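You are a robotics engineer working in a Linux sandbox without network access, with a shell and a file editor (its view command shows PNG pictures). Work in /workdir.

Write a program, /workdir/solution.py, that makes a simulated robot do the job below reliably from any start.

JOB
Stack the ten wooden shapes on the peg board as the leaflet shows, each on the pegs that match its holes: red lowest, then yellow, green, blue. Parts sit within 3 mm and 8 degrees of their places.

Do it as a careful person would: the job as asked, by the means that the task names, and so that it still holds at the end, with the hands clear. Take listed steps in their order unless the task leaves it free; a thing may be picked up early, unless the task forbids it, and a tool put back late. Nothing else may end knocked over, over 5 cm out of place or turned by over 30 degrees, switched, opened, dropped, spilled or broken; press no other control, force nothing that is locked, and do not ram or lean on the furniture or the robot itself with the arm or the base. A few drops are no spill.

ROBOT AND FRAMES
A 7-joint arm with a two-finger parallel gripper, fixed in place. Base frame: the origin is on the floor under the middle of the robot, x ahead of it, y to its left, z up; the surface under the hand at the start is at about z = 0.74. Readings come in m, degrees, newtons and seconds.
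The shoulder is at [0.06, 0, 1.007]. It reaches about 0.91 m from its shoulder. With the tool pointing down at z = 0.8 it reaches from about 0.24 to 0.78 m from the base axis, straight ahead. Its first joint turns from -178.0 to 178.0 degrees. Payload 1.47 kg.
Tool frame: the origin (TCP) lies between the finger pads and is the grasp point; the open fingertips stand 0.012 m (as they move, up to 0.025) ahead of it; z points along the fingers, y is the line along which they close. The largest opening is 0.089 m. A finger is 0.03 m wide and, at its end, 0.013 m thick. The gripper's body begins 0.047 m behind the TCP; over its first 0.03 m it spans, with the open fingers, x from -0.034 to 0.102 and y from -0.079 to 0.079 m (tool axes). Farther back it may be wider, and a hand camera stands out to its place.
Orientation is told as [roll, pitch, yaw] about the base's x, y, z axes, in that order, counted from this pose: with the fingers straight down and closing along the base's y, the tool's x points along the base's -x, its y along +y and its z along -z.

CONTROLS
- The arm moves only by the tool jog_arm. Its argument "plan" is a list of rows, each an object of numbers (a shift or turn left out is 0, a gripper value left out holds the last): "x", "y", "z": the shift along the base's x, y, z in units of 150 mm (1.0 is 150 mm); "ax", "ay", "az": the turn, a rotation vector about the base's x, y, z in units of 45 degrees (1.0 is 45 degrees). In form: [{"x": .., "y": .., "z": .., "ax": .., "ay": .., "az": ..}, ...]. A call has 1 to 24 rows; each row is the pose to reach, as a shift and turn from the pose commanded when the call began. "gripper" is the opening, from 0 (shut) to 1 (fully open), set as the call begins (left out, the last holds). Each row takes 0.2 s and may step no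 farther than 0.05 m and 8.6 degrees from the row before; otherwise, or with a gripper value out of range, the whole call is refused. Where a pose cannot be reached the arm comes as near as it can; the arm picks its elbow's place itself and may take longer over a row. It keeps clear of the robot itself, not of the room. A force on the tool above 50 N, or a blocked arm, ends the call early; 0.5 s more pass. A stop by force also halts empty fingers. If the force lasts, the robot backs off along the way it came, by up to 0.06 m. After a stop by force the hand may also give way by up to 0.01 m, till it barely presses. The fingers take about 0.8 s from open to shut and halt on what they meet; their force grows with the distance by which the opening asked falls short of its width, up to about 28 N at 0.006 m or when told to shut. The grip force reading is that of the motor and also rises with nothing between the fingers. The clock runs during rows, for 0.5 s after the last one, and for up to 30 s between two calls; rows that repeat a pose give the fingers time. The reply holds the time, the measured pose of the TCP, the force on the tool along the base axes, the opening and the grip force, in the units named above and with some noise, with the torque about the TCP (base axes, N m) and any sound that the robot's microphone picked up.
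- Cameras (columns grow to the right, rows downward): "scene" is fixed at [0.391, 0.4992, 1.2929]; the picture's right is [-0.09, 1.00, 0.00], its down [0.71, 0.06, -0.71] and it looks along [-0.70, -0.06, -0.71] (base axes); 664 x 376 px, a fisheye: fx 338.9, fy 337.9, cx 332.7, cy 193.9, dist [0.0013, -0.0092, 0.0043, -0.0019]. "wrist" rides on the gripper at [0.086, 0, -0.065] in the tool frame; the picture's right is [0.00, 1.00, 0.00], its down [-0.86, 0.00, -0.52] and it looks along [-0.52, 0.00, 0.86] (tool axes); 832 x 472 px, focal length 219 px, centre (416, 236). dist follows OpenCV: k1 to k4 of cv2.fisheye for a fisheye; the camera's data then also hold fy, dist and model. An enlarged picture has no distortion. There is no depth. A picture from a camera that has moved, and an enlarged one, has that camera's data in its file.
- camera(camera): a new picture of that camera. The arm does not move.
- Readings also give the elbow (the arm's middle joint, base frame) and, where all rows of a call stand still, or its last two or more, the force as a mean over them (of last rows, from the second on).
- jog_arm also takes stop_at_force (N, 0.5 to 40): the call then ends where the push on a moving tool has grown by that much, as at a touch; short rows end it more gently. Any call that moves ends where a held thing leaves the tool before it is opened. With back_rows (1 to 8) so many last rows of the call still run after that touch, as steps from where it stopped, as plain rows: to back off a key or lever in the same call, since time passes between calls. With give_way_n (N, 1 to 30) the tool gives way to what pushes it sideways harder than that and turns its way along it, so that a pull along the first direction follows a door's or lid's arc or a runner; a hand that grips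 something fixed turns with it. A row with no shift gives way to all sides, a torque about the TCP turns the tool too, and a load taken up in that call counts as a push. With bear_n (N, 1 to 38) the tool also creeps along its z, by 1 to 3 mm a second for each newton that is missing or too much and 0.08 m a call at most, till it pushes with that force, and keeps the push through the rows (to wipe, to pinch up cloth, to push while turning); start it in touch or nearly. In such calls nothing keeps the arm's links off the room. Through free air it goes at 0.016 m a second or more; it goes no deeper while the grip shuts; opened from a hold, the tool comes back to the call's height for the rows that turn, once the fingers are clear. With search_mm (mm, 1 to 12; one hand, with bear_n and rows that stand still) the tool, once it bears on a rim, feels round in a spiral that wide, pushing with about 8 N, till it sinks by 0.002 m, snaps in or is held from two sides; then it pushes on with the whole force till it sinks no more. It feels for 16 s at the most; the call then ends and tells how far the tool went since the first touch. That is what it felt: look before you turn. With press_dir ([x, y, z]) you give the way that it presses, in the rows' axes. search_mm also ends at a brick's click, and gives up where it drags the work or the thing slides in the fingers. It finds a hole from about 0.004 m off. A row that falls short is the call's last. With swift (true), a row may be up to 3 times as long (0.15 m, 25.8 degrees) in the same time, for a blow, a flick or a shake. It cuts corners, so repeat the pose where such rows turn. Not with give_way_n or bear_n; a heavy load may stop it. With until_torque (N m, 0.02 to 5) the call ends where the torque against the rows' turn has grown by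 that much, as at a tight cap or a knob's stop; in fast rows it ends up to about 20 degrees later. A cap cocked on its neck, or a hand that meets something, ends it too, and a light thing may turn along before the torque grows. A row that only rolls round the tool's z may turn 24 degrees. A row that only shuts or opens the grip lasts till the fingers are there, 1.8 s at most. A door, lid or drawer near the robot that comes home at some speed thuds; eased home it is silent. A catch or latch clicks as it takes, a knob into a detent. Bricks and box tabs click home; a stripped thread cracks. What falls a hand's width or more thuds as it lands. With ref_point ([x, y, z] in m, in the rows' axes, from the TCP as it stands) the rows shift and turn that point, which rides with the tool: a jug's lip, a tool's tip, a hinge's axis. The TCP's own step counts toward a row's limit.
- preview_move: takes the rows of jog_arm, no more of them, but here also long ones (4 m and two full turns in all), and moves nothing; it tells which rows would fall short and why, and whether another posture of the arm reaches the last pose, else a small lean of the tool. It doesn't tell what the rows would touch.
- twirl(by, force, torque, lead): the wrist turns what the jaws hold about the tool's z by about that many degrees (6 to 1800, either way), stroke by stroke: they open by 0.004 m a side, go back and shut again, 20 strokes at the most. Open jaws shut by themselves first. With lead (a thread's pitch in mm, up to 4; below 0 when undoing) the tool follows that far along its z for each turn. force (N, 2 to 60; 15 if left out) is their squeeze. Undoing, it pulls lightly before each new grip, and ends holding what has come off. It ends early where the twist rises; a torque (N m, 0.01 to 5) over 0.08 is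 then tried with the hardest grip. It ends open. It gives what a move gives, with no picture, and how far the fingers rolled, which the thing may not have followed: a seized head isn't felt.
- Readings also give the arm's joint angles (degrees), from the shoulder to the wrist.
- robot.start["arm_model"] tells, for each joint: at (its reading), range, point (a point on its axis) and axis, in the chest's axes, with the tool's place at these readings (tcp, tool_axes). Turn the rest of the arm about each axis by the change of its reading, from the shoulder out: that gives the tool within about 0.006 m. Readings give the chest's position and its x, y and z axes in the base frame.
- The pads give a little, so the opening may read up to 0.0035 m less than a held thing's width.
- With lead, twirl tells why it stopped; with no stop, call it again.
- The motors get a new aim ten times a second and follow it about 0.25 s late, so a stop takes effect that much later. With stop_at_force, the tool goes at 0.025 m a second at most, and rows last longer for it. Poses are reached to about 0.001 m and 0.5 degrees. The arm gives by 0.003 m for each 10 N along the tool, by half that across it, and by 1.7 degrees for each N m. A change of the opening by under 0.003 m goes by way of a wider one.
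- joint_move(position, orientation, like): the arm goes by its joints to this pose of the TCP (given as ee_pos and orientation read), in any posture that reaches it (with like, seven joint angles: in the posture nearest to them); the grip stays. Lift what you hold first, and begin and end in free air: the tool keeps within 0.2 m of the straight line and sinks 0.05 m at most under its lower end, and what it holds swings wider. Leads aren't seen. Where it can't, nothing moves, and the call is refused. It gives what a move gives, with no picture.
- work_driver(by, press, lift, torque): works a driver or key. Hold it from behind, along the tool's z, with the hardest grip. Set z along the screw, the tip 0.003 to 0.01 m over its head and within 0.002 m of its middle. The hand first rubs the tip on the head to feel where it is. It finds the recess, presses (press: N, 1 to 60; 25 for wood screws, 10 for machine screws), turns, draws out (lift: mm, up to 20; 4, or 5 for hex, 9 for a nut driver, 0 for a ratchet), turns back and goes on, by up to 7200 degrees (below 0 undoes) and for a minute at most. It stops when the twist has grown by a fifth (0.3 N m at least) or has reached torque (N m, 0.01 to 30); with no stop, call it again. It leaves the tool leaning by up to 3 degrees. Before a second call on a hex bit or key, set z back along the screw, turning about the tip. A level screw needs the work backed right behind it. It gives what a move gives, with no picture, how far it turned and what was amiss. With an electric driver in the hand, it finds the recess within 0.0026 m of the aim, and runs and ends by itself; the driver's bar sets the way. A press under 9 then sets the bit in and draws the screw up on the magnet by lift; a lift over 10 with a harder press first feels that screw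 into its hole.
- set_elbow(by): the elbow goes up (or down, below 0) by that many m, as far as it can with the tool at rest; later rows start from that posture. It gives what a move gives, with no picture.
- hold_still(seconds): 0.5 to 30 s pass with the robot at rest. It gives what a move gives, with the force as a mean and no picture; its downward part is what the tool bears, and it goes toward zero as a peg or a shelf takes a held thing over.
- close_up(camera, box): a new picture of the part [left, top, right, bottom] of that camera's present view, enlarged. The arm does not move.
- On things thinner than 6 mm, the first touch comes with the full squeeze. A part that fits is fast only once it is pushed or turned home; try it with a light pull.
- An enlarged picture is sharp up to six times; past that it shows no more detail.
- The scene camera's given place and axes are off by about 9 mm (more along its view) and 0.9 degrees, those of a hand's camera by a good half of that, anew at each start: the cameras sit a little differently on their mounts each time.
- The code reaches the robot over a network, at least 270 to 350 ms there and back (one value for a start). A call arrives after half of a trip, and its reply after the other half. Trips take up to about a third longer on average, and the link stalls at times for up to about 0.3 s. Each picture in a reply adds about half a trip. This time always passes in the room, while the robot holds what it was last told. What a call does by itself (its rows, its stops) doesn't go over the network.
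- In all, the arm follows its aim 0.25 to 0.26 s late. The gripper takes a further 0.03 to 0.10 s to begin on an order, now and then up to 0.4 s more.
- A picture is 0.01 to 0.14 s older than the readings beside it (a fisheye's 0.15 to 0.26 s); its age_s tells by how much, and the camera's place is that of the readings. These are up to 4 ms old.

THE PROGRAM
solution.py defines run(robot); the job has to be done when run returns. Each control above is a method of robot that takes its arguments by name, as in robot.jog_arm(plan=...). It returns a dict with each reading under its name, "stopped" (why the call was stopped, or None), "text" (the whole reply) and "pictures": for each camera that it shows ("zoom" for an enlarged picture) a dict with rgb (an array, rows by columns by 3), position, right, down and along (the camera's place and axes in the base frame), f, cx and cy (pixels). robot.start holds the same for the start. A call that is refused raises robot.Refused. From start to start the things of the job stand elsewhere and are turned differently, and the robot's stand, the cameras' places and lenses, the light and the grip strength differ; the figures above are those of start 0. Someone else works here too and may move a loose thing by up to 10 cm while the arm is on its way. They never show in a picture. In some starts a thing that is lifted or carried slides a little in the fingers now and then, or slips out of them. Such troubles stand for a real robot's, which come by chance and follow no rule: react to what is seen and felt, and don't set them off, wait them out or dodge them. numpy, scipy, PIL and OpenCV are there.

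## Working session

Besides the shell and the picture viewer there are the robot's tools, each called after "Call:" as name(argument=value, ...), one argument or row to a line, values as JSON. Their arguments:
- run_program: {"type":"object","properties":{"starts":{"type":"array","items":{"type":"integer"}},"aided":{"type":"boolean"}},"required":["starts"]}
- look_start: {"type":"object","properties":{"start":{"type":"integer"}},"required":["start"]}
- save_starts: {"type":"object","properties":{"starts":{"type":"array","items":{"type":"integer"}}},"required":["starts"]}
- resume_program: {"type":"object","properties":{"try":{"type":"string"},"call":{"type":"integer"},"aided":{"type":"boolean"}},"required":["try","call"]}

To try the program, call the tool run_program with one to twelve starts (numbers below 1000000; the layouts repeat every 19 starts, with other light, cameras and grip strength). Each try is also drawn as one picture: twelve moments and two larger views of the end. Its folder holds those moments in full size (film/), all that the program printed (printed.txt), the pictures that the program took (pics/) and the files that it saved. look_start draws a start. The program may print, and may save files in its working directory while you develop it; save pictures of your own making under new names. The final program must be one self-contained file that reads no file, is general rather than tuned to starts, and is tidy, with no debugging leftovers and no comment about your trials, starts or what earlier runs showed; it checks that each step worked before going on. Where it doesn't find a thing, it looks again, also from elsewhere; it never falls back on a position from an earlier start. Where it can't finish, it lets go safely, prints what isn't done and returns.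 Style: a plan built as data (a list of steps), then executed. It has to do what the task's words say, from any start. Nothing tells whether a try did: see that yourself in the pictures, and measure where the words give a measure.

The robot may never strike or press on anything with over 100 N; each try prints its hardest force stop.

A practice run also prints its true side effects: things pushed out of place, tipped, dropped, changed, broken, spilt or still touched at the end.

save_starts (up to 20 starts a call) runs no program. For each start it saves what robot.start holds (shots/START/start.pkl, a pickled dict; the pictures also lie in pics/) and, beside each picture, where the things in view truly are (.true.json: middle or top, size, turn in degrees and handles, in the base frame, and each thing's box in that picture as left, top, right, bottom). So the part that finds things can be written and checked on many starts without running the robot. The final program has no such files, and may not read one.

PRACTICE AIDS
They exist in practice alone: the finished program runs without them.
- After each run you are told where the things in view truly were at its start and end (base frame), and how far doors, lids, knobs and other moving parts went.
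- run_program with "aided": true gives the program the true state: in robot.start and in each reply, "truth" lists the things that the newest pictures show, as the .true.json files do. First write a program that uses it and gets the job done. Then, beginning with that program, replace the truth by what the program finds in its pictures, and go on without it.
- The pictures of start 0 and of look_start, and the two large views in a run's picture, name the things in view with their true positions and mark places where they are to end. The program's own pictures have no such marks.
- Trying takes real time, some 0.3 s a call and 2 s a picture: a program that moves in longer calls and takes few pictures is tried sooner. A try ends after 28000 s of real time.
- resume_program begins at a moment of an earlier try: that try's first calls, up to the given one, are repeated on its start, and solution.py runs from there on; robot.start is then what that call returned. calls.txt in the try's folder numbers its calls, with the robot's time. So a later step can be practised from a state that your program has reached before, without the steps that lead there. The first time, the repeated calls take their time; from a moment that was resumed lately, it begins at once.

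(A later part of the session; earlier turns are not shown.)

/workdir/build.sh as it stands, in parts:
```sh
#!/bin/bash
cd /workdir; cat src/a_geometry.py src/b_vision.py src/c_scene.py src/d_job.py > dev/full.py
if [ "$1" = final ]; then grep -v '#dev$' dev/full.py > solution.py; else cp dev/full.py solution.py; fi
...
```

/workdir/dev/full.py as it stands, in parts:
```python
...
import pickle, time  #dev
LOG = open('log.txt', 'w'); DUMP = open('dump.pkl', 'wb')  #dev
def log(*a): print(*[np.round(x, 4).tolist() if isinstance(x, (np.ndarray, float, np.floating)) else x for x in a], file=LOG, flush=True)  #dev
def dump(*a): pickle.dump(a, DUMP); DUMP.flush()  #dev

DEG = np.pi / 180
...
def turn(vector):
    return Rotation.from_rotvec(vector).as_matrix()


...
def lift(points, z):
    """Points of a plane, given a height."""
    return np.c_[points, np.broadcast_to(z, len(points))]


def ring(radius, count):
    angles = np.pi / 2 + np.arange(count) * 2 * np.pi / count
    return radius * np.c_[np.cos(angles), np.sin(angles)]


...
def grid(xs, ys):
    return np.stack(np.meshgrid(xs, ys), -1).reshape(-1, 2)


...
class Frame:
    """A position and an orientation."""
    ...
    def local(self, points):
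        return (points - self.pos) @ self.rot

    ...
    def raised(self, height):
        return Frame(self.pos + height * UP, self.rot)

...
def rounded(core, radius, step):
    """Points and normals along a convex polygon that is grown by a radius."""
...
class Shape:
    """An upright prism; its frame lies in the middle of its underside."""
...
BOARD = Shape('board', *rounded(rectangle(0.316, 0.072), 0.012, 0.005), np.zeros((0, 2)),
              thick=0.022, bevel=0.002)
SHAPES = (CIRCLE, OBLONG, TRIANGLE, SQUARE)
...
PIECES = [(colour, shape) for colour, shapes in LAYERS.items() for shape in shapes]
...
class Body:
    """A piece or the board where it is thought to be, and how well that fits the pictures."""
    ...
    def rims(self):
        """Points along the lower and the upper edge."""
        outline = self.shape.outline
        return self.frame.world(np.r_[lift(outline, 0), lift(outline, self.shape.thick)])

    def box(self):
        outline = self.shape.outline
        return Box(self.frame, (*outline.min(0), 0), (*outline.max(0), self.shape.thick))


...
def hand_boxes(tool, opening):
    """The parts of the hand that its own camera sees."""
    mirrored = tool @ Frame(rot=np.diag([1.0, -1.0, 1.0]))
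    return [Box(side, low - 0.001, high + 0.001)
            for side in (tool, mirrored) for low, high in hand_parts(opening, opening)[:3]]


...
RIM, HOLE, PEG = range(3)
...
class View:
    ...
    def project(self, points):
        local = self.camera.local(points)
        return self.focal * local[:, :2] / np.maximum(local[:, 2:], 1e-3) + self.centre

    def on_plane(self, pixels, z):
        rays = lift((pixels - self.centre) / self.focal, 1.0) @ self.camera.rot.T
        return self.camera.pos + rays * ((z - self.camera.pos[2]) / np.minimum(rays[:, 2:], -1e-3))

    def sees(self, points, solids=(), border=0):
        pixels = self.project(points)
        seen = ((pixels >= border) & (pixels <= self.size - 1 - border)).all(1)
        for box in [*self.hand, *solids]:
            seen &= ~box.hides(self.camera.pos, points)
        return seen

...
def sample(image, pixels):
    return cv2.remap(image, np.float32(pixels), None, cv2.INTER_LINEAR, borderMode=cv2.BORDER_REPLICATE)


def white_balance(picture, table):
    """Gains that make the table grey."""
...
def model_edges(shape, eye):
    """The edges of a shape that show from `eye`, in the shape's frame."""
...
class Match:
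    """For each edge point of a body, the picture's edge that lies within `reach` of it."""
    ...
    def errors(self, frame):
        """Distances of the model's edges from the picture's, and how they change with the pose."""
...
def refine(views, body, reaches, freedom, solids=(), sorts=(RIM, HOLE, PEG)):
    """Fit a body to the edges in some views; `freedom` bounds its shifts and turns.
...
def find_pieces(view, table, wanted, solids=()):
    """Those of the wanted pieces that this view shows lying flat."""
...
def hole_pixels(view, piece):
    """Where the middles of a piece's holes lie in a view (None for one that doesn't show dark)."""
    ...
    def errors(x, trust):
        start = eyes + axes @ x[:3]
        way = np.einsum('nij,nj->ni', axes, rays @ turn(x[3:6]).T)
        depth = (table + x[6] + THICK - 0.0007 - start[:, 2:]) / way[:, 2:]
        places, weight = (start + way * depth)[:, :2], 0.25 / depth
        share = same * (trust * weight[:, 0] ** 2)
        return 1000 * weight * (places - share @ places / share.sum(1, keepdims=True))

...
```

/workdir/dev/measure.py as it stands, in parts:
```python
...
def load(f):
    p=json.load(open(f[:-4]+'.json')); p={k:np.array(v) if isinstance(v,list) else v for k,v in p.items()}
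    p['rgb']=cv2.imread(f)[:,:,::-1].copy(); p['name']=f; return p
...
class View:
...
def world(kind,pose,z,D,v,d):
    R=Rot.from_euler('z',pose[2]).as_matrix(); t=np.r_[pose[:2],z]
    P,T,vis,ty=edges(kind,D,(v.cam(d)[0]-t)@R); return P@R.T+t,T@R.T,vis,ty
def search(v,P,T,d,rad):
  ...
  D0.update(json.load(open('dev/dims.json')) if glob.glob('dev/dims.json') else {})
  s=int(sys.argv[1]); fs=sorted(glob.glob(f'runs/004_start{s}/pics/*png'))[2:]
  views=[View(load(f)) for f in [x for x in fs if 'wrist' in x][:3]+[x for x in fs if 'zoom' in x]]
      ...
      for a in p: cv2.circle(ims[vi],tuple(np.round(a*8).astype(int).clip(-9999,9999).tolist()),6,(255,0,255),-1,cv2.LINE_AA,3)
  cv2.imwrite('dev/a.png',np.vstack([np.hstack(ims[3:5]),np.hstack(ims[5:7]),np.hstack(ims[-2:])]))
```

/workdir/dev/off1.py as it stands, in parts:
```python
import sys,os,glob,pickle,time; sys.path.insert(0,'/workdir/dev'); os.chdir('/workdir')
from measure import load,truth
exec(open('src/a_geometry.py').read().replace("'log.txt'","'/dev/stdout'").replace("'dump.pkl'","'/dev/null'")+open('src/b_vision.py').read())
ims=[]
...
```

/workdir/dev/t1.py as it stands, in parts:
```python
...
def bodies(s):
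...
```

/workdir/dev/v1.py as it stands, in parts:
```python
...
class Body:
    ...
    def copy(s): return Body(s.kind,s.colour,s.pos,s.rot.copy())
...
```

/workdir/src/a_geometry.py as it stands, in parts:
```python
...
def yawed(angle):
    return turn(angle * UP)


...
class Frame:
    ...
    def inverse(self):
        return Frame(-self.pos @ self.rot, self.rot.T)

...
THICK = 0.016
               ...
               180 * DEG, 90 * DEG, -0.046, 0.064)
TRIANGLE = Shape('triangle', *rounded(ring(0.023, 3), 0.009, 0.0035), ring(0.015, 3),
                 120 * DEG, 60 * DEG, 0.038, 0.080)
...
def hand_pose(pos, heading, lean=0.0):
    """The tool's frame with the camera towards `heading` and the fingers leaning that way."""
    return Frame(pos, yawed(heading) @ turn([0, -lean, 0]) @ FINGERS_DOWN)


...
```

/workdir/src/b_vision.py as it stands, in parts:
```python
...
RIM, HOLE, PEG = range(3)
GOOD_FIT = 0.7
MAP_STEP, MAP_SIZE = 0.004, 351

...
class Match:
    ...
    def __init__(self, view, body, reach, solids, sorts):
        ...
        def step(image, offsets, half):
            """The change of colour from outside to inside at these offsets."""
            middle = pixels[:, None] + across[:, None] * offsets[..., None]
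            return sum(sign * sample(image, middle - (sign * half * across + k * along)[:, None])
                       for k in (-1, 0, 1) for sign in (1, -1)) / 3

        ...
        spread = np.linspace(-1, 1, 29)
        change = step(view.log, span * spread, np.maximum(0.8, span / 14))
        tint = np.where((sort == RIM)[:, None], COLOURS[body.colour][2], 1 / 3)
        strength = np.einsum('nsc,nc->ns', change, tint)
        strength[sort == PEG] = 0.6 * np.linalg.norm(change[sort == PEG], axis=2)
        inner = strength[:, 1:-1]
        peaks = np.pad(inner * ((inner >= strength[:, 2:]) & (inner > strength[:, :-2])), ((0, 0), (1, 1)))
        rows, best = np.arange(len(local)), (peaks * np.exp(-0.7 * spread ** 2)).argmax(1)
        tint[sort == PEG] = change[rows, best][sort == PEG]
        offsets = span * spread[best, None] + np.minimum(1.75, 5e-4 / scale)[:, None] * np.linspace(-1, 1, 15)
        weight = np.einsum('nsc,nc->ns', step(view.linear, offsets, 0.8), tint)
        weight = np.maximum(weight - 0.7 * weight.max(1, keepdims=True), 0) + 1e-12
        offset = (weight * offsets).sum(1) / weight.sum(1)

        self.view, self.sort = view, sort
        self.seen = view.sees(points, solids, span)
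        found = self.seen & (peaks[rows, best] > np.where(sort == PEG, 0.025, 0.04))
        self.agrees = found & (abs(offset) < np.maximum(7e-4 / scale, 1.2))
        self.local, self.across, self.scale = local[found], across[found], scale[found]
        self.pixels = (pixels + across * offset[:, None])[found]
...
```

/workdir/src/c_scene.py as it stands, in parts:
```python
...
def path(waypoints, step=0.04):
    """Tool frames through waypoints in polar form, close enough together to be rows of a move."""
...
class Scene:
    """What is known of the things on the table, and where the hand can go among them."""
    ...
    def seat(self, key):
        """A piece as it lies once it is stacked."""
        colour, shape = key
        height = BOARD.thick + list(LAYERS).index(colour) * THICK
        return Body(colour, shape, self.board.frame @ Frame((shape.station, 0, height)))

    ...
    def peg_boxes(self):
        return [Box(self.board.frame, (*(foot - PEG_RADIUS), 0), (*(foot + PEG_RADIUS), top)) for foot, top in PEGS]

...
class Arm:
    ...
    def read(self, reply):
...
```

```bash
cd /workdir; grep -E "held|seated|  board|place|SETBACK" runs/006_start4/log.txt | grep -v "no way" | cut -c1-200; ls runs/006_start4/pics | grep zoom.png | tr '\n' ' '
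cat > dev/lib.py <<'E'
import sys,os,glob,pickle,time,re,json; os.chdir('/workdir'); sys.path.insert(0,'/workdir/dev')
from measure import load
exec(''.join(open(f'src/{n}.py').read() for n in ('a_geometry','b_vision','c_scene','d_job')).replace("open('log.txt', 'w')","sys.stdout").replace("'dump.pkl'","'/dev/null'"))
np.set_printoptions(suppress=True,linewidth=200,precision=3)
def parse_frame(t):
    a=[float(x) for x in re.findall(r'-?\d+\.?\d*(?:e-?\d+)?',t)]; return Frame(np.array(a[:3])/1e3,Rotation.from_euler('xyz',a[3:6],degrees=True).as_matrix())
SH={s.name:s for s in (*SHAPES,BOARD)}
def parse_body(l):
    m=re.search(r'(red|yellow|green|blue|wood) (\w+) (<.*?>)',l); return Body(m[1],SH[m[2]],parse_frame(m[3]))
class Run:
    def __init__(s,d):
        s.d=d=glob.glob(f'runs/{d}*')[0]; s.log=open(d+'/log.txt').read().split('\n')
        s.files=sorted(f for f in glob.glob(d+'/pics/*png') if 'scene' not in f); s.dump=[]
        f=open(d+'/dump.pkl','rb')
        while True:
            try: s.dump.append(pickle.load(f))
            except EOFError: break
        a=[float(x) for x in re.findall(r'-?\d+\.?\d*(?:e-?\d+)?',[l for l in s.log if l.startswith('calib')][-1])]
        s.mount=Frame(np.array(a[1:4])/1e3,turn(np.array(a[4:7])*DEG)); s.table=.74+a[7]/1e3
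        s.gain=white_balance(load(s.files[0]),.74); s.vd=[x for x in s.dump if x[0]=='view']
    def view(s,i):
        d=s.vd[i]; v=View(load(s.files[i]),s.mount,s.gain,hand_boxes(Frame(d[3],d[4]),d[5])); v.tool=Frame(d[3],d[4]); return v
def overlay(v,bodies,size=460,pad=.012,solids=()):
    P=v.project(bodies[0].rims()); m=pad*v.focal/np.linalg.norm(bodies[0].middle-v.camera.pos); c=(P.min(0)+P.max(0))/2; h=(P.max(0)-P.min(0)).max()/2+m; k=size/2/h
    im=cv2.warpAffine(np.uint8(np.clip(v.rgb[...,::-1]*255*1.15,0,255)),np.array([[k,0,size/2-k*c[0]],[0,k,size/2-k*c[1]]]),(size,size),flags=cv2.INTER_CUBIC)
    for b in bodies:
        L=b.frame.world(model_edges(b.shape,b.frame.local(v.camera.pos))[0]); L=L[v.sees(L,solids)]
        for p in (v.project(L)-c)*k+size/2: cv2.circle(im,tuple(np.round(p*8).astype(int).tolist()),10,(255,255,0),-1,cv2.LINE_AA,3)
    return im
def sheet(ims,n=3,f='dev/a.png'):
    ims=ims+[ims[0]*0]*(-len(ims)%n); cv2.imwrite(f,np.vstack([np.hstack(ims[i:i+n]) for i in range(0,len(ims),n)]))
E
cat > dev/o2.py <<'E'
from lib import *
r=Run('006'); H=[i for i,d in enumerate(r.vd) if 700<d[2]<900]; print(H,len(r.files),len(r.vd))
hl=[l for l in r.log if l.startswith('  held')]; ims=[]
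for k in (0,1,2,4):
    v=r.view(H[k]); v.hand=[]; ims.append(overlay(v,[parse_body(hl[k])],pad=.004))
sl=[j for j,l in enumerate(r.log) if l.startswith('  seated')]
for k,j in ((0,sl[0]),(4,sl[3])):
    sc=Scene(); sc.board=parse_body(r.log[j-1]); b=sc.seat(parse_body(r.log[j]).key); b.frame=b.frame.raised(.001); ims.append(overlay(r.view(H[k]+2),[b,sc.board]))
sheet(ims)
E
cd dev && python3 o2.py
```

```text
SETBACK red circle the arm did not get there (stopped in row 5: the force on the tool changed by as much as was asked; the commanded pose now lies on the row's line, as far along as the tool got)
  held 1 red circle <[432.3, 279.4, 857.1] [-0.4, -0.5, 148.9]> s=0.98 [0.98] change <[-0.1, 0.5, -1.9] [-0.3, -0.5, 0.0]>
  board wood board <[432.0, 153.4, 739.7] [-0.0, 0.0, -90.6]> s=0.77 [1.0, 0.77] moved <[1.2, 0.3, 0.0] [0.0, -0.0, -0.0]>
  place <[433.4, 280.2, 788.9] [179.7, 0.5, 89.4]> 0.0007 0.026
  board wood board <[432.1, 153.5, 739.7] [-0.0, 0.0, -90.6]> s=0.88 [1.0, 0.88] moved <[-0.1, 0.1, 0.0] [-0.0, -0.0, -0.0]>
  seated red circle <[433.4, 277.6, 756.4] [-0.6, 1.5, -90.7]> s=0.98 [0.98] <[1.9, -0.0, -5.4] [-0.6, 1.5, -0.0]>
SETBACK red circle it is not seated
  held 1 red oblong <[433.4, 200.1, 858.2] [-0.3, -3.0, 89.7]> s=0.90 [0.9] change <[0.1, 0.2, -2.2] [-0.3, -3.1, 0.1]>
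  board wood board <[432.1, 154.1, 739.7] [-0.0, -0.0, -90.7]> s=0.77 [0.97, 0.77] moved <[-0.6, -0.0, 0.0] [-0.0, -0.0, -0.1]>
  place <[433.0, 201.5, 788.5] [-179.7, 3.1, 89.2]> 0.0007 0.042
  board wood board <[432.3, 154.0, 739.7] [-0.0, -0.0, -90.7]> s=0.78 [0.98, 0.78] moved <[0.1, 0.2, 0.0] [-0.0, -0.0, 0.0]>
  seated red oblong <[432.9, 198.0, 758.1] [-0.5, 1.1, -90.9]> s=1.00 [1.0] <[2.0, 0.0, -3.6] [-0.5, 1.1, -0.2]>
SETBACK red oblong it is not seated
  held 1 red triangle <[431.5, 117.7, 862.0] [-1.7, 2.6, -91.7]> s=0.94 [0.94] change <[-1.8, -0.1, 2.5] [-2.0, 2.7, -0.9]>
  board wood board <[432.2, 154.1, 739.7] [-0.0, -0.0, -90.7]> s=0.88 [1.0, 0.88] moved <[-0.1, -0.1, -0.0] [-0.0, -0.0, 0.0]>
  place <[436.8, 115.4, 784.7] [178.1, 2.7, 90.2]> 0.003 0.058
SETBACK red triangle it did not slide down its pegs
  held 1 red triangle <[431.4, 119.6, 864.2] [0.6, 0.7, -90.2]> s=0.92 [0.92] change <[-3.3, -0.2, 2.3] [0.5, 0.6, 0.6]>
  board wood board <[432.4, 154.2, 739.7] [-0.0, -0.0, -90.7]> s=0.84 [1.0, 0.84] moved <[-0.1, 0.2, 0.0] [-0.0, -0.0, -0.0]>
  place <[437.3, 112.4, 782.4] [178.6, 3.2, 89.6]> 0.005 0.058
  board wood board <[432.3, 153.9, 739.7] [-0.0, -0.0, -90.7]> s=0.77 [0.96, 0.77] moved <[0.3, -0.1, 0.0] [-0.0, -0.0, 0.0]>
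  seated red triangle <[432.4, 112.1, 754.5] [0.1, 0.7, -90.6]> s=0.90 [0.9] <[3.8, 0.6, -7.2] [0.1, 0.7, 0.1]>
SETBACK red triangle it is not seated
  held 1 red square <[430.8, 28.2, 858.5] [-0.2, -0.9, -90.6]> s=1.00 [1.0] change <[-1.2, -0.2, -1.0] [-0.1, -1.1, 0.1]>
  board wood board <[432.3, 154.2, 739.7] [-0.0, -0.0, -90.6]> s=0.84 [1.0, 0.84] moved <[-0.3, -0.1, 0.0] [-0.0, -0.0, 0.0]>
  place <[431.0, 26.5, 788.0] [179.9, -1.1, 89.2]> 0.005 0.074
  board wood board <[432.2, 154.4, 739.7] [-0.0, -0.0, -90.6]> s=0.92 [0.95, 0.92] moved <[-0.2, -0.1, 0.0] [-0.0, -0.0, 0.0]>
  seated red square <[431.0, 26.1, 758.6] [0.3, 1.5, -90.7]> s=0.98 [0.98] <[2.2, 0.2, -3.1] [0.3, 1.5, -0.1]>
SETBACK red square it is not seated
  board wood board <[432.1, 154.3, 739.7] [-0.0, -0.0, -90.6]> s=0.72 [0.98, 0.72] moved <[0.1, -0.0, 0.0] [0.0, 0.0, 0.0]>
044_zoom.png 045_zoom.png 057_zoom.png 091_zoom.png 092_zoom.png 103_zoom.png 122_zoom.png 123_zoom.png 131_zoom.png 132_zoom.png 143_zoom.png 169_zoom.png 170_zoom.png 181_zoom.png [] 51 51Traceback (most recent call last):
  File "/workdir/dev/o2.py", line 5, in <module>
    v=r.view(H[k]); v.hand=[]; ims.append(overlay(v,[parse_body(hl[k])],pad=.004))
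             ~^^^
IndexError: list index out of range
```

View /workdir/dev/a.png

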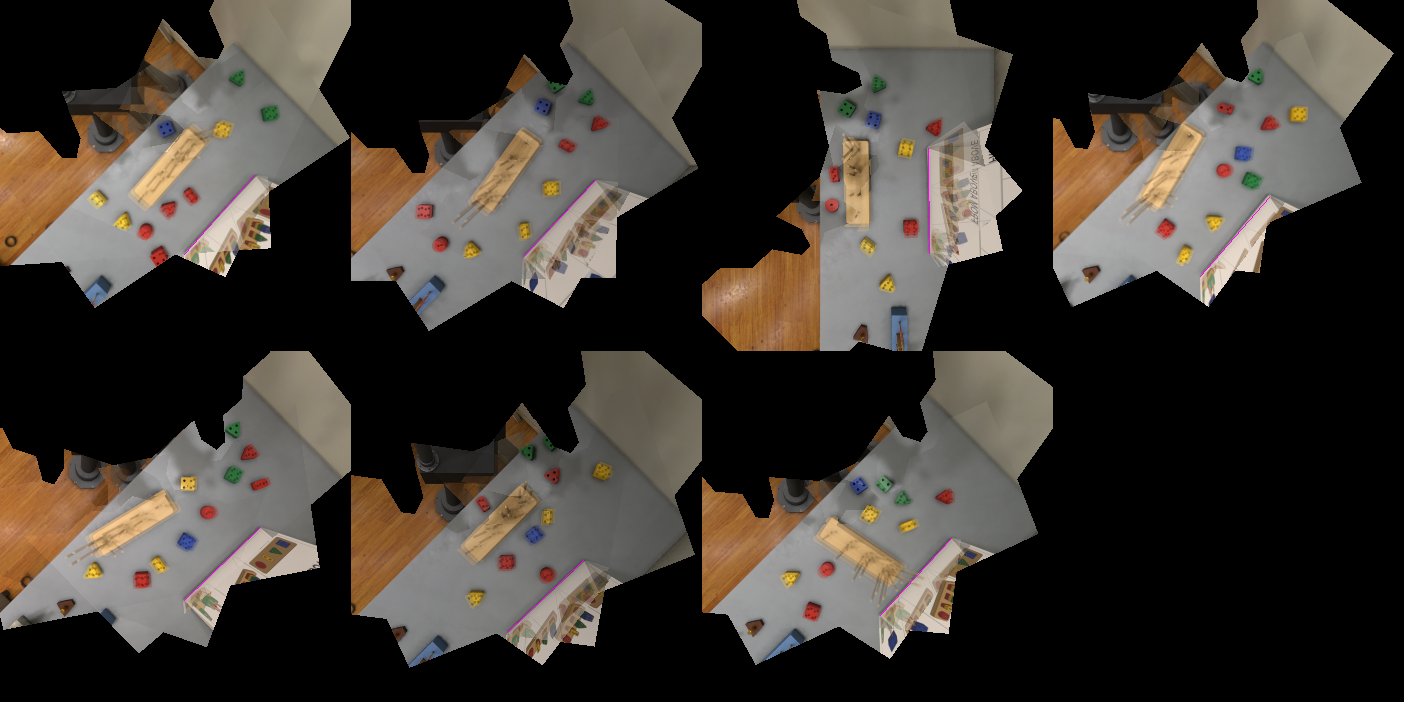

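```bash
cd /workdir/dev; cat ../runs/006_start4/pics/044_zoom.json | tr -d ' \n'; cat ../runs/006_start4/pics/045_zoom.json | tr -d ' \n'; file ../runs/006_start4/pics/04[45]_zoom.png; sed -i 's/700<d\[2\]<900/500<d[2]/' o2.py; python3 o2.py
```

```text
{"position":[0.4339,0.3666,0.9487],"right":[0.9998,-0.0189,-0.0002],"down":[-0.016,-0.8565,0.516],"along":[-0.01,-0.5159,-0.8566],"f":646.4,"cx":416.0,"cy":61.9,"age_s":0.102}{"position":[0.4338,0.3666,0.9487],"right":[0.9998,-0.0194,-0.0002],"down":[-0.0164,-0.8565,0.5159],"along":[-0.0102,-0.5158,-0.8566],"f":284.9,"cx":416.0,"cy":306.8,"age_s":0.126}[10, 22, 28, 30, 40] 51 51bash: file: command not found
```

View /workdir/dev/a.png

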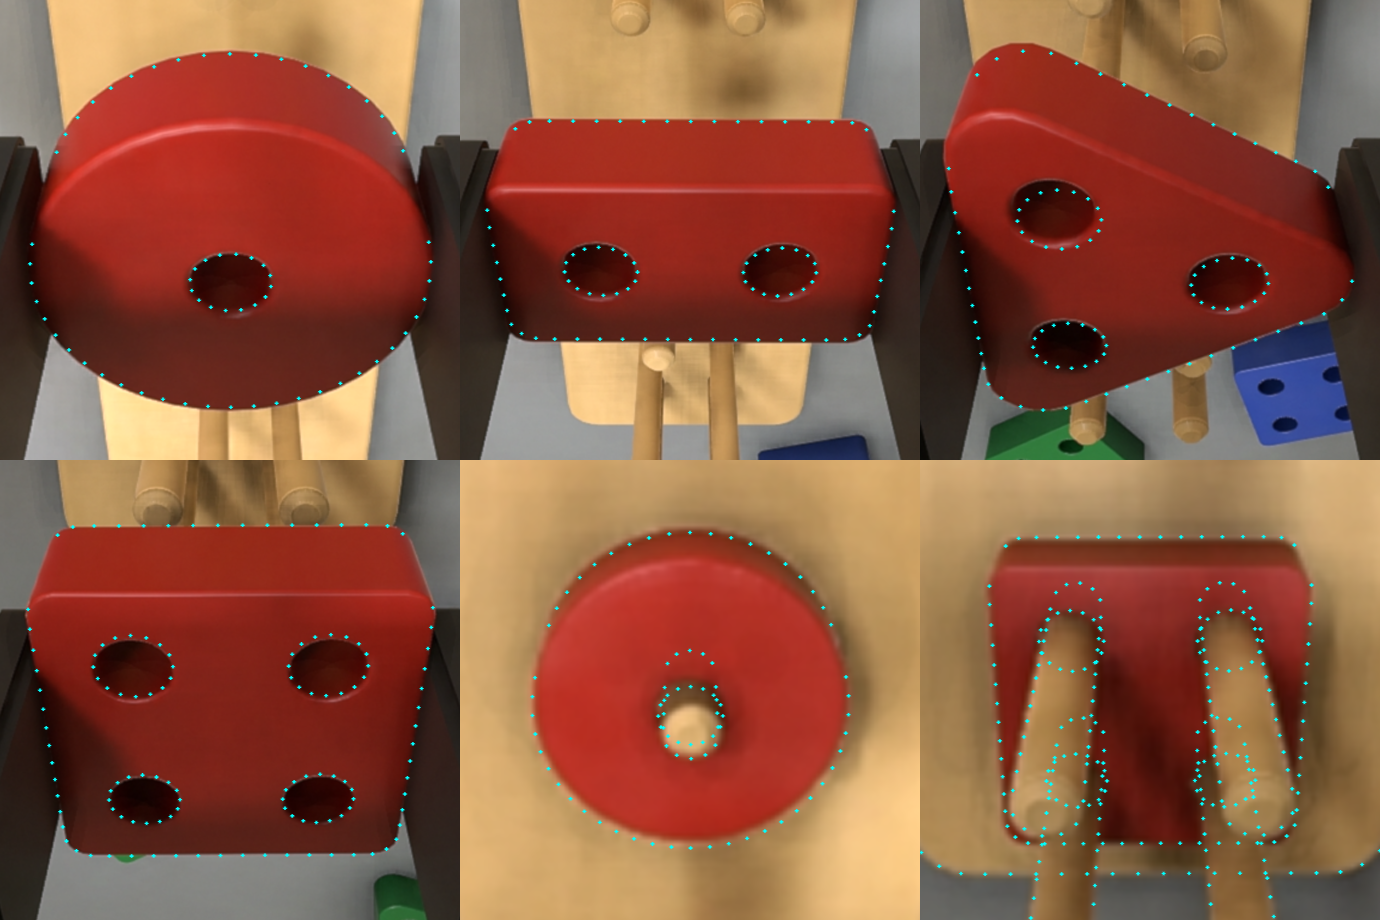

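```bash
cd /workdir/dev; grep "gripper': 0.0" ../runs/006_start4/log.txt | grep -o "w 0.[0-9]*"; cat > o3.py <<'E'
from lib import *
r=Run('006')
v=View(load('runs/005_start4/pics/018_zoom.png'),r.mount,r.gain)
def tri(R,rr,hr=.015,bev=.001): return Shape('triangle',*rounded(ring(R,3),rr,.002),ring(hr,3),120*DEG,bevel=bev)
b=list(find_pieces(View(load('runs/005_start4/pics/018_zoom.png'),r.mount,r.gain),.74,PIECES)); print(b)
b=b[0]
F=(.01,.01,1e-6,1e-6,1e-6,.1)
b=refine([v],replace(b,shape=tri(.023,.009)),(.003,.002,.001),F,sorts=[RIM]); print(b)
m=Match(v,b,.002,(),[RIM]); e,_=m.errors(b.frame)
ang=np.degrees(np.arctan2(m.local[:,1],m.local[:,0])); o=np.argsort(ang)
print([(int(ang[i]),int(m.local[i,2]>.008),round(-e[i]*1e3,2).item()) for i in o])
H=[b.frame.local(v.on_plane(p[None],.7555))[0]*1e3 for p in hole_pixels(v,b)]; print(np.array(H)); H=np.array(H)[:,:2]; print(np.linalg.norm(H-np.roll(H,1,0),axis=1),H.mean(0))
# rectified top
g=grid(np.arange(-400,400)*1e-4,np.arange(400,-400,-1)*1e-4); im=sample(v.rgb,v.project(b.frame.world(lift(g,.0155))).reshape(800,800,2)); im=np.uint8(np.clip(im[...,::-1]*400,0,255)).copy()
for p in b.shape.outline: cv2.circle(im,(int(p[0]*1e4+400),int(400-p[1]*1e4)),1,(255,255,0),-1)
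for h in b.shape.holes: cv2.circle(im,(int(h[0]*1e4+400),int(400-h[1]*1e4)),53,(255,255,0),1)
cv2.imwrite('dev/a.png',im)
E
python3 o3.py
```

```text
w 0.0512
w 0.056
w 0.0524
w 0.0524
[green triangle <[513.2, -228.7, 740.0] [-0.0, 0.0, 35.6]> s=0.94 []]
green triangle <[512.7, -228.7, 740.0] [-0.0, 0.0, 35.6]> s=0.71 [0.71]
[(-177, 1, -0.86), (-173, 1, -0.85), (-170, 1, -0.86), (-167, 1, -0.85), (-164, 1, -0.8), (-160, 1, -0.61), (-157, 1, -0.34), (-153, 1, -0.13), (-150, 1, -0.01), (-146, 1, 0.0), (-142, 1, -0.01), (-139, 1, 0.05), (-135, 1, -0.09), (-132, 1, -0.09), (-129, 1, -0.07), (-126, 1, -0.13), (-122, 1, -0.06), (-118, 1, -0.07), (-113, 1, -0.07), (-108, 1, -0.07), (-103, 1, -0.06), (-98, 1, -0.13), (-92, 1, -0.1), (-87, 1, -0.08), (-81, 1, -0.09), (-76, 1, -0.15), (-71, 1, -0.08), (-66, 1, -0.07), (-61, 1, -0.1), (-57, 1, -0.1), (-53, 1, -0.09), (-50, 1, -0.09), (-47, 1, -0.09), (-44, 1, -0.24), (-40, 1, 0.12), (-37, 0, -1.79), (-30, 0, 0.69), (-26, 0, 0.48), (-22, 0, 0.31), (-19, 0, -0.12), (-15, 0, -0.15), (-12, 0, -0.21), (-9, 0, -0.26), (-6, 0, -0.31), (-2, 0, -0.34), (1, 0, -0.3), (6, 0, -0.34), (11, 0, -0.23), (16, 0, -0.2), (21, 0, -0.28), (27, 0, -0.37), (32, 0, -0.25), (38, 0, -0.33), (43, 0, -0.26), (48, 0, -0.24), (53, 0, -0.3), (58, 0, -0.24), (62, 0, -0.23), (66, 0, -0.27), (69, 0, -0.35), (72, 0, -0.34), (75, 0, -0.19), (79, 0, -0.14), (82, 0, -0.04), (86, 1, -0.06), (89, 1, -0.12), (93, 1, -0.23), (97, 1, -0.49), (100, 1, -0.68), (104, 1, -0.82), (107, 1, -0.84), (110, 1, -0.84), (113, 1, -0.84), (117, 1, -0.85), (121, 1, -0.84), (126, 1, -0.84), (131, 1, -0.83), (136, 1, -0.85), (141, 1, -0.84), (147, 1, -0.84), (152, 1, -0.84), (158, 1, -0.87), (163, 1, -0.86), (168, 1, -0.86), (173, 1, -0.86), (178, 1, -0.87)]
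[[  0.235  14.974  15.5  ]
 [-12.704  -7.543  15.5  ]
 [ 13.151  -7.486  15.5  ]]
[25.909 25.97  25.855] [ 0.227 -0.019]
```

View /workdir/dev/a.png

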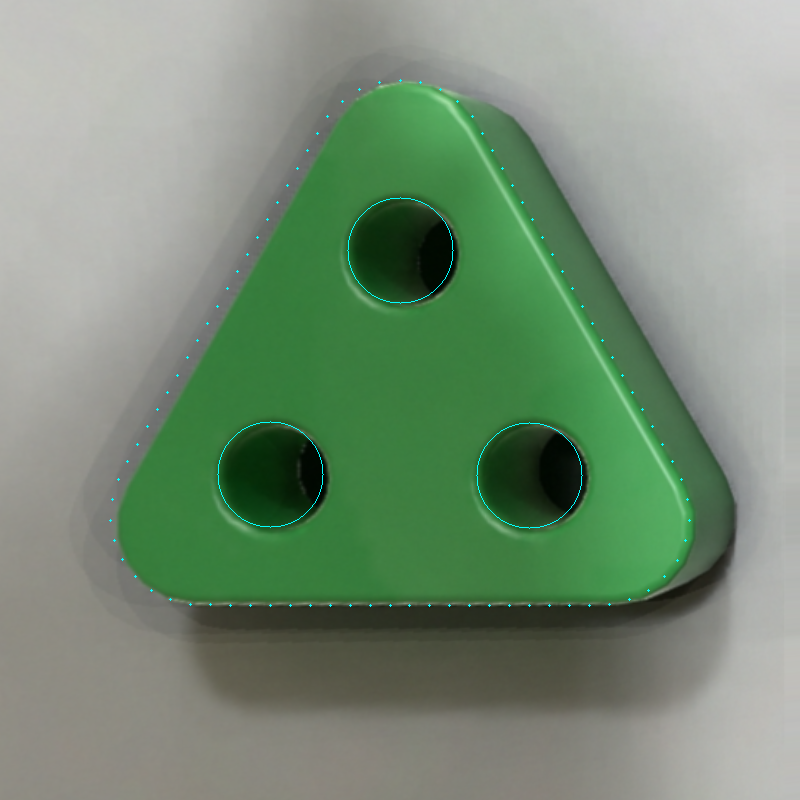

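```bash
cd /workdir/dev; sed -i 's/rounded(ring(0.023, 3), 0.009, 0.0035)/rounded(ring(0.0244, 3), 0.008, 0.0035)/' ../src/a_geometry.py; cat > o4.py <<'E'
from lib import *
r=Run('006'); H=[i for i,d in enumerate(r.vd) if 500<d[2]]
hl=[l for l in r.log if l.startswith('  held')]; ims=[]
F=(0.005, 0.005, 0.005, 0.1, 0.1, 0.1); RE=(.005,.003,.002,.001,.001)
items=[(r.view(H[k]),parse_body(hl[k])) for k in range(5)]
for f in ('052',):
    v=View(load(f'runs/005_start4/pics/{f}_zoom.png'),r.mount,r.gain); v.tool=Frame([.438,.116,.8788],hand_pose((0,0,0),89.4*DEG).rot); items.append((v,Body('green',TRIANGLE,Frame([.4405,.115,.855],yawed(89.4*DEG)))))
for v,b in items:
    v.hand=[]
    for sorts in ([RIM],[RIM,HOLE]):
        c=refine([v],b,RE,F,sorts=sorts); m=Match(v,c,.001,(),[RIM]); e,_=m.errors(c.frame)
        hp=[c.frame.local(v.on_plane(p[None],c.frame.world(np.r_[h,THICK])[2]))[0][:2]-h for h,p in zip(c.shape.holes,hole_pixels(v,c)) if p is not None]
        print(c,'tool',v.tool.inverse()@c.frame,'rms %.2f'%(np.std(e)*1e3),(np.array(hp)*1e3).round(1).tolist())
        if len(sorts)==1: ims.append(overlay(v,[c],pad=.004))
sheet(ims)
E
python3 o4.py
```

```text
red circle <[432.3, 279.4, 857.1] [-0.4, -0.5, 148.9]> s=0.98 [0.98] tool <[-0.5, -0.2, 27.2] [179.6, 0.4, -60.0]> rms 0.21 [[-0.1, 0.8]]
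red circle <[432.3, 279.5, 857.1] [-0.4, -0.3, 148.9]> s=0.98 [0.98, 1.0] tool <[-0.5, -0.2, 27.2] [179.7, 0.3, -60.0]> rms 0.21 [[-0.2, 0.8]]
red oblong <[433.4, 200.1, 858.2] [-0.3, -2.9, 89.7]> s=0.90 [0.9] tool <[0.1, -0.2, 26.9] [179.7, 3.0, -0.1]> rms 0.33 [[0.6, 1.4], [0.5, 0.3]]
red oblong <[433.4, 200.3, 858.3] [-0.5, -1.6, 90.0]> s=0.92 [0.92, 0.97] tool <[0.3, -0.2, 26.8] [179.5, 1.7, -0.4]> rms 0.36 [[0.2, 1.4], [-0.1, 0.3]]
red triangle <[431.4, 117.4, 861.6] [0.5, 0.8, -90.7]> s=1.00 [1.0] tool <[1.5, -6.0, 23.1] [-179.8, -0.9, 179.9]> rms 0.26 [[-0.7, -0.1], [-1.0, -0.1], [-0.0, -0.3]]
red triangle <[431.4, 117.4, 861.6] [0.6, 0.3, -90.8]> s=1.00 [1.0, 1.0] tool <[1.5, -5.9, 23.2] [-179.7, -0.4, 180.0]> rms 0.25 [[-0.6, -0.1], [-0.7, -0.2], [-0.0, -0.3]]
red triangle <[431.2, 119.4, 863.9] [2.3, -1.0, -89.5]> s=0.98 [0.98] tool <[4.8, -6.1, 20.6] [-179.7, -1.5, 179.7]> rms 0.21 [[-0.6, -0.1], [-1.0, -0.1], [-0.2, -0.4]]
red triangle <[431.3, 119.6, 864.0] [2.2, -1.3, -89.6]> s=0.98 [0.98, 1.0] tool <[5.0, -6.0, 20.5] [-179.8, -1.3, 179.8]> rms 0.19 [[-0.5, -0.2], [-0.8, -0.2], [-0.2, -0.4]]
red square <[430.8, 28.2, 858.5] [-0.2, -0.8, -90.6]> s=1.00 [1.0] tool <[1.2, -0.2, 26.3] [179.9, 1.0, 179.9]> rms 0.17 [[0.1, -0.2], [-0.1, -0.2], [0.3, -0.1], [0.1, -0.2]]
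red square <[430.8, 28.3, 858.8] [-0.3, 0.1, -90.6]> s=1.00 [1.0, 1.0] tool <[1.3, -0.3, 26.0] [179.8, 0.1, 179.9]> rms 0.25 [[-0.6, -0.0], [-0.4, -0.1], [-0.1, -0.1], [-0.6, -0.2]]
green triangle <[444.0, 116.8, 856.5] [0.6, 0.3, 88.9]> s=1.00 [1.0] tool <[0.9, 6.0, 22.3] [-179.4, -0.3, 0.5]> rms 0.13 [[0.5, 0.2], [0.0, -0.0], [0.4, 0.3]]
green triangle <[444.0, 117.0, 856.7] [0.5, 0.1, 88.9]> s=1.00 [1.0, 1.0] tool <[1.0, 6.0, 22.1] [-179.5, -0.1, 0.5]> rms 0.13 [[0.6, 0.2], [0.1, -0.0], [0.5, 0.3]]
```

View /workdir/dev/a.png

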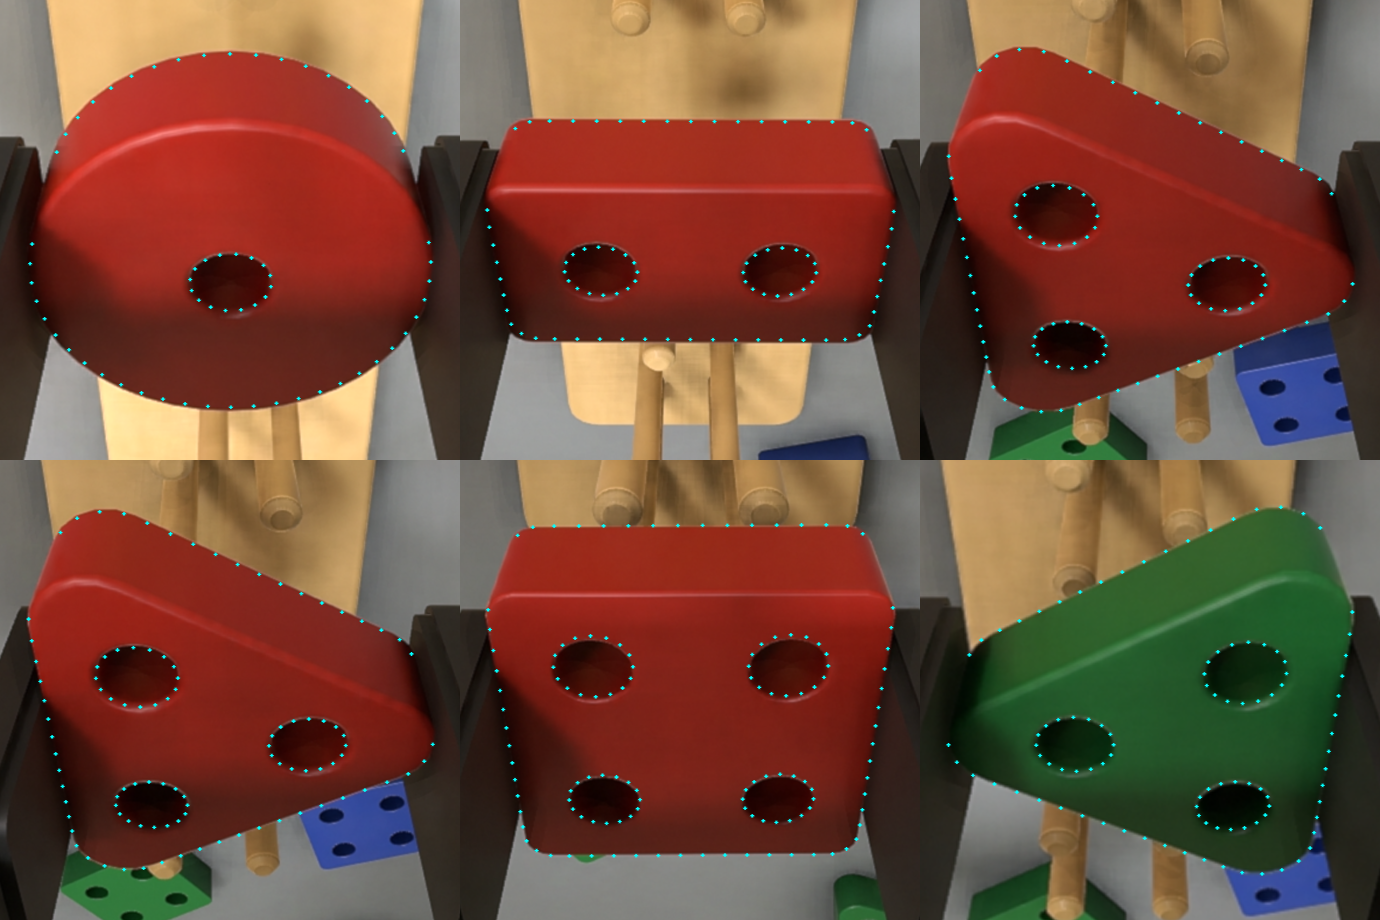

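```bash
cd /workdir/dev; python3 - <<'E'
s=open('../src/b_vision.py').read()
s=s.replace("""        tint[sort == PEG] = change[rows, best][sort == PEG]
        offsets = span * spread[best, None] + np.minimum(1.75, 5e-4 / scale)[:, None] * np.linspace(-1, 1, 15)
        weight = np.einsum('nsc,nc->ns', step(view.linear, offsets, 0.8), tint)
""","""        offsets = span * spread[best, None] + np.minimum(2.0, WIN / scale)[:, None] * np.linspace(-1, 1, 15)
        change = step(view.linear, offsets, 0.8)
        weight = np.einsum('nsc,nc->ns', change, change[:, 7])
""")
s=s.replace("GOOD_FIT = 0.7","GOOD_FIT = 0.7\nWIN = 5e-4")
open('../src/b_vision.py','w').write(s)
E
cat >> o4.py <<'E'
import lib
sl=[j for j,l in enumerate(r.log) if l.startswith('  seated')]
for lib.WIN in (5e-4,8e-4,1.2e-3):
  for k,j in ((0,sl[0]),(1,sl[1]),(3,sl[2]),(4,sl[3])):
    sc=Scene(); sc.board=parse_body(r.log[j-1]); b=sc.seat(parse_body(r.log[j]).key); v=r.view(H[k]+2)
    c=refine([v],b,(0.004, 0.002, 0.001), (0.002, 0.002, 0.005, 0.03, 0.03, 0.03), sc.peg_boxes(), [RIM]); print(lib.WIN,c.score,b.frame.inverse()@c.frame,end=' ')
    c=refine([v],sc.board,(0.003,0.002,0.001), (0.002, 0.002, 0.005, 1e-6, 1e-6, 0.03), [b.box()]); print(c)
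E
python3 o4.py | cut -c1-200
```

```text
red circle <[432.3, 280.2, 858.1] [0.2, 0.1, 148.9]> s=0.96 [0.96] tool <[0.3, -0.2, 26.2] [-179.7, -0.1, -60.0]> rms 0.16 [[-0.3, 0.8]]
red circle <[432.3, 280.3, 858.1] [0.2, 0.0, 148.9]> s=0.98 [0.98, 1.0] tool <[0.3, -0.2, 26.2] [-179.7, -0.1, -60.0]> rms 0.15 [[-0.3, 0.8]]
red oblong <[433.3, 200.1, 858.5] [-0.1, 0.2, 89.5]> s=1.00 [1.0] tool <[-0.0, -0.3, 26.6] [179.9, -0.1, 0.1]> rms 0.16 [[0.1, 1.4], [-0.2, 0.3]]
red oblong <[433.3, 200.1, 858.5] [-0.2, 0.2, 89.5]> s=1.00 [1.0, 1.0] tool <[0.0, -0.3, 26.6] [179.8, -0.1, 0.1]> rms 0.16 [[0.1, 1.4], [-0.2, 0.3]]
red triangle <[431.5, 117.8, 861.7] [0.7, 0.7, -90.5]> s=1.00 [1.0] tool <[1.9, -5.9, 23.1] [-179.6, -0.8, 179.7]> rms 0.15 [[-0.4, -0.1], [-0.6, -0.1], [0.3, -0.4]]
red triangle <[431.5, 118.0, 861.8] [0.5, 0.8, -90.7]> s=1.00 [1.0, 1.0] tool <[2.0, -5.9, 22.9] [-179.8, -0.9, 179.9]> rms 0.14 [[-0.4, -0.2], [-0.7, -0.2], [0.2, -0.4]]
red triangle <[431.4, 119.8, 863.9] [2.7, -1.1, -89.2]> s=1.00 [1.0] tool <[5.2, -5.9, 20.6] [-179.2, -1.4, 179.3]> rms 0.08 [[-0.2, -0.1], [-0.6, -0.0], [0.2, -0.5]]
red triangle <[431.4, 119.9, 864.1] [2.3, -0.9, -89.4]> s=0.98 [0.98, 1.0] tool <[5.3, -5.9, 20.4] [-179.7, -1.6, 179.6]> rms 0.08 [[-0.3, -0.2], [-0.7, -0.2], [0.0, -0.5]]
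red square <[430.9, 27.9, 858.2] [-0.3, -0.6, -90.7]> s=1.00 [1.0] tool <[0.9, -0.2, 26.6] [179.8, 0.8, -180.0]> rms 0.16 [[-0.1, -0.3], [-0.0, -0.3], [0.3, -0.1], [-0.1, -0.3]]
red square <[430.8, 28.4, 858.8] [-0.3, 0.3, -90.6]> s=1.00 [1.0, 1.0] tool <[1.4, -0.3, 26.0] [179.8, -0.1, 179.9]> rms 0.20 [[-0.6, -0.0], [-0.3, -0.1], [0.0, -0.1], [-0.5, -0.2]]
green triangle <[444.0, 116.5, 856.1] [0.6, 0.1, 88.7]> s=1.00 [1.0] tool <[0.5, 6.0, 22.7] [-179.4, -0.1, 0.7]> rms 0.10 [[0.4, 0.3], [-0.1, -0.1], [0.5, 0.3]]
green triangle <[444.0, 116.7, 856.3] [0.3, -0.0, 89.0]> s=1.00 [1.0, 1.0] tool <[0.7, 6.0, 22.5] [-179.7, 0.0, 0.4]> rms 0.10 [[0.5, 0.2], [-0.0, -0.1], [0.6, 0.3]]
0.0005 0.9583333333333334 <[0.0, 0.0, -1.2] [0.8, 0.0, -0.0]> wood board <[432.0, 153.7, 740.5] [-0.0, -0.0, -90.7]> s=0.89 [1.0, 0.89]
0.0005 1.0 <[0.7, -0.2, -0.9] [-0.0, 0.4, 0.2]> wood board <[432.3, 153.9, 740.7] [-0.0, -0.0, -90.7]> s=0.80 [0.96, 0.8]
0.0005 1.0 <[0.5, 0.4, -1.1] [0.0, -0.2, 0.1]> wood board <[432.4, 154.5, 740.4] [-0.0, -0.0, -90.7]> s=0.79 [0.96, 0.79]
0.0005 1.0 <[0.5, -0.4, 0.4] [-0.3, 0.5, -0.5]> wood board <[432.3, 154.5, 740.0] [-0.0, -0.0, -90.7]> s=0.92 [0.95, 0.92]
0.0008 0.9583333333333334 <[-0.2, -0.0, -0.6] [0.6, -0.1, -0.0]> wood board <[432.0, 153.4, 739.9] [-0.0, -0.0, -90.7]> s=0.88 [1.0, 0.88]
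0.0008 1.0 <[0.5, -0.1, -0.4] [0.4, -0.1, 0.4]> wood board <[432.4, 153.8, 740.4] [-0.0, -0.0, -90.7]> s=0.82 [0.94, 0.82]
0.0008 1.0 <[0.1, 0.4, -0.4] [-0.1, -0.2, 0.1]> wood board <[432.4, 154.0, 739.9] [-0.0, -0.0, -90.7]> s=0.78 [0.95, 0.78]
0.0008 1.0 <[0.4, -0.4, 0.7] [-0.3, -0.0, -0.4]> wood board <[432.3, 154.4, 739.7] [-0.0, -0.0, -90.7]> s=0.91 [0.91, 0.92]
0.0012 0.9583333333333334 <[-0.3, -0.0, -0.5] [0.5, -0.1, -0.0]> wood board <[432.0, 153.2, 739.0] [-0.0, -0.0, -90.7]> s=0.84 [1.0, 0.84]
0.0012 1.0 <[0.5, -0.1, -0.5] [0.4, -0.1, 0.4]> wood board <[432.3, 154.0, 739.5] [-0.0, -0.0, -90.7]> s=0.79 [0.96, 0.79]
0.0012 1.0 <[0.1, 0.4, -0.3] [-0.0, -0.2, 0.1]> wood board <[432.3, 153.2, 739.2] [-0.0, -0.0, -90.7]> s=0.77 [0.96, 0.77]
0.0012 1.0 <[0.4, -0.4, 0.8] [-0.3, -0.1, -0.4]> wood board <[432.3, 154.2, 739.1] [-0.0, -0.0, -90.7]> s=0.92 [0.95, 0.92]
```

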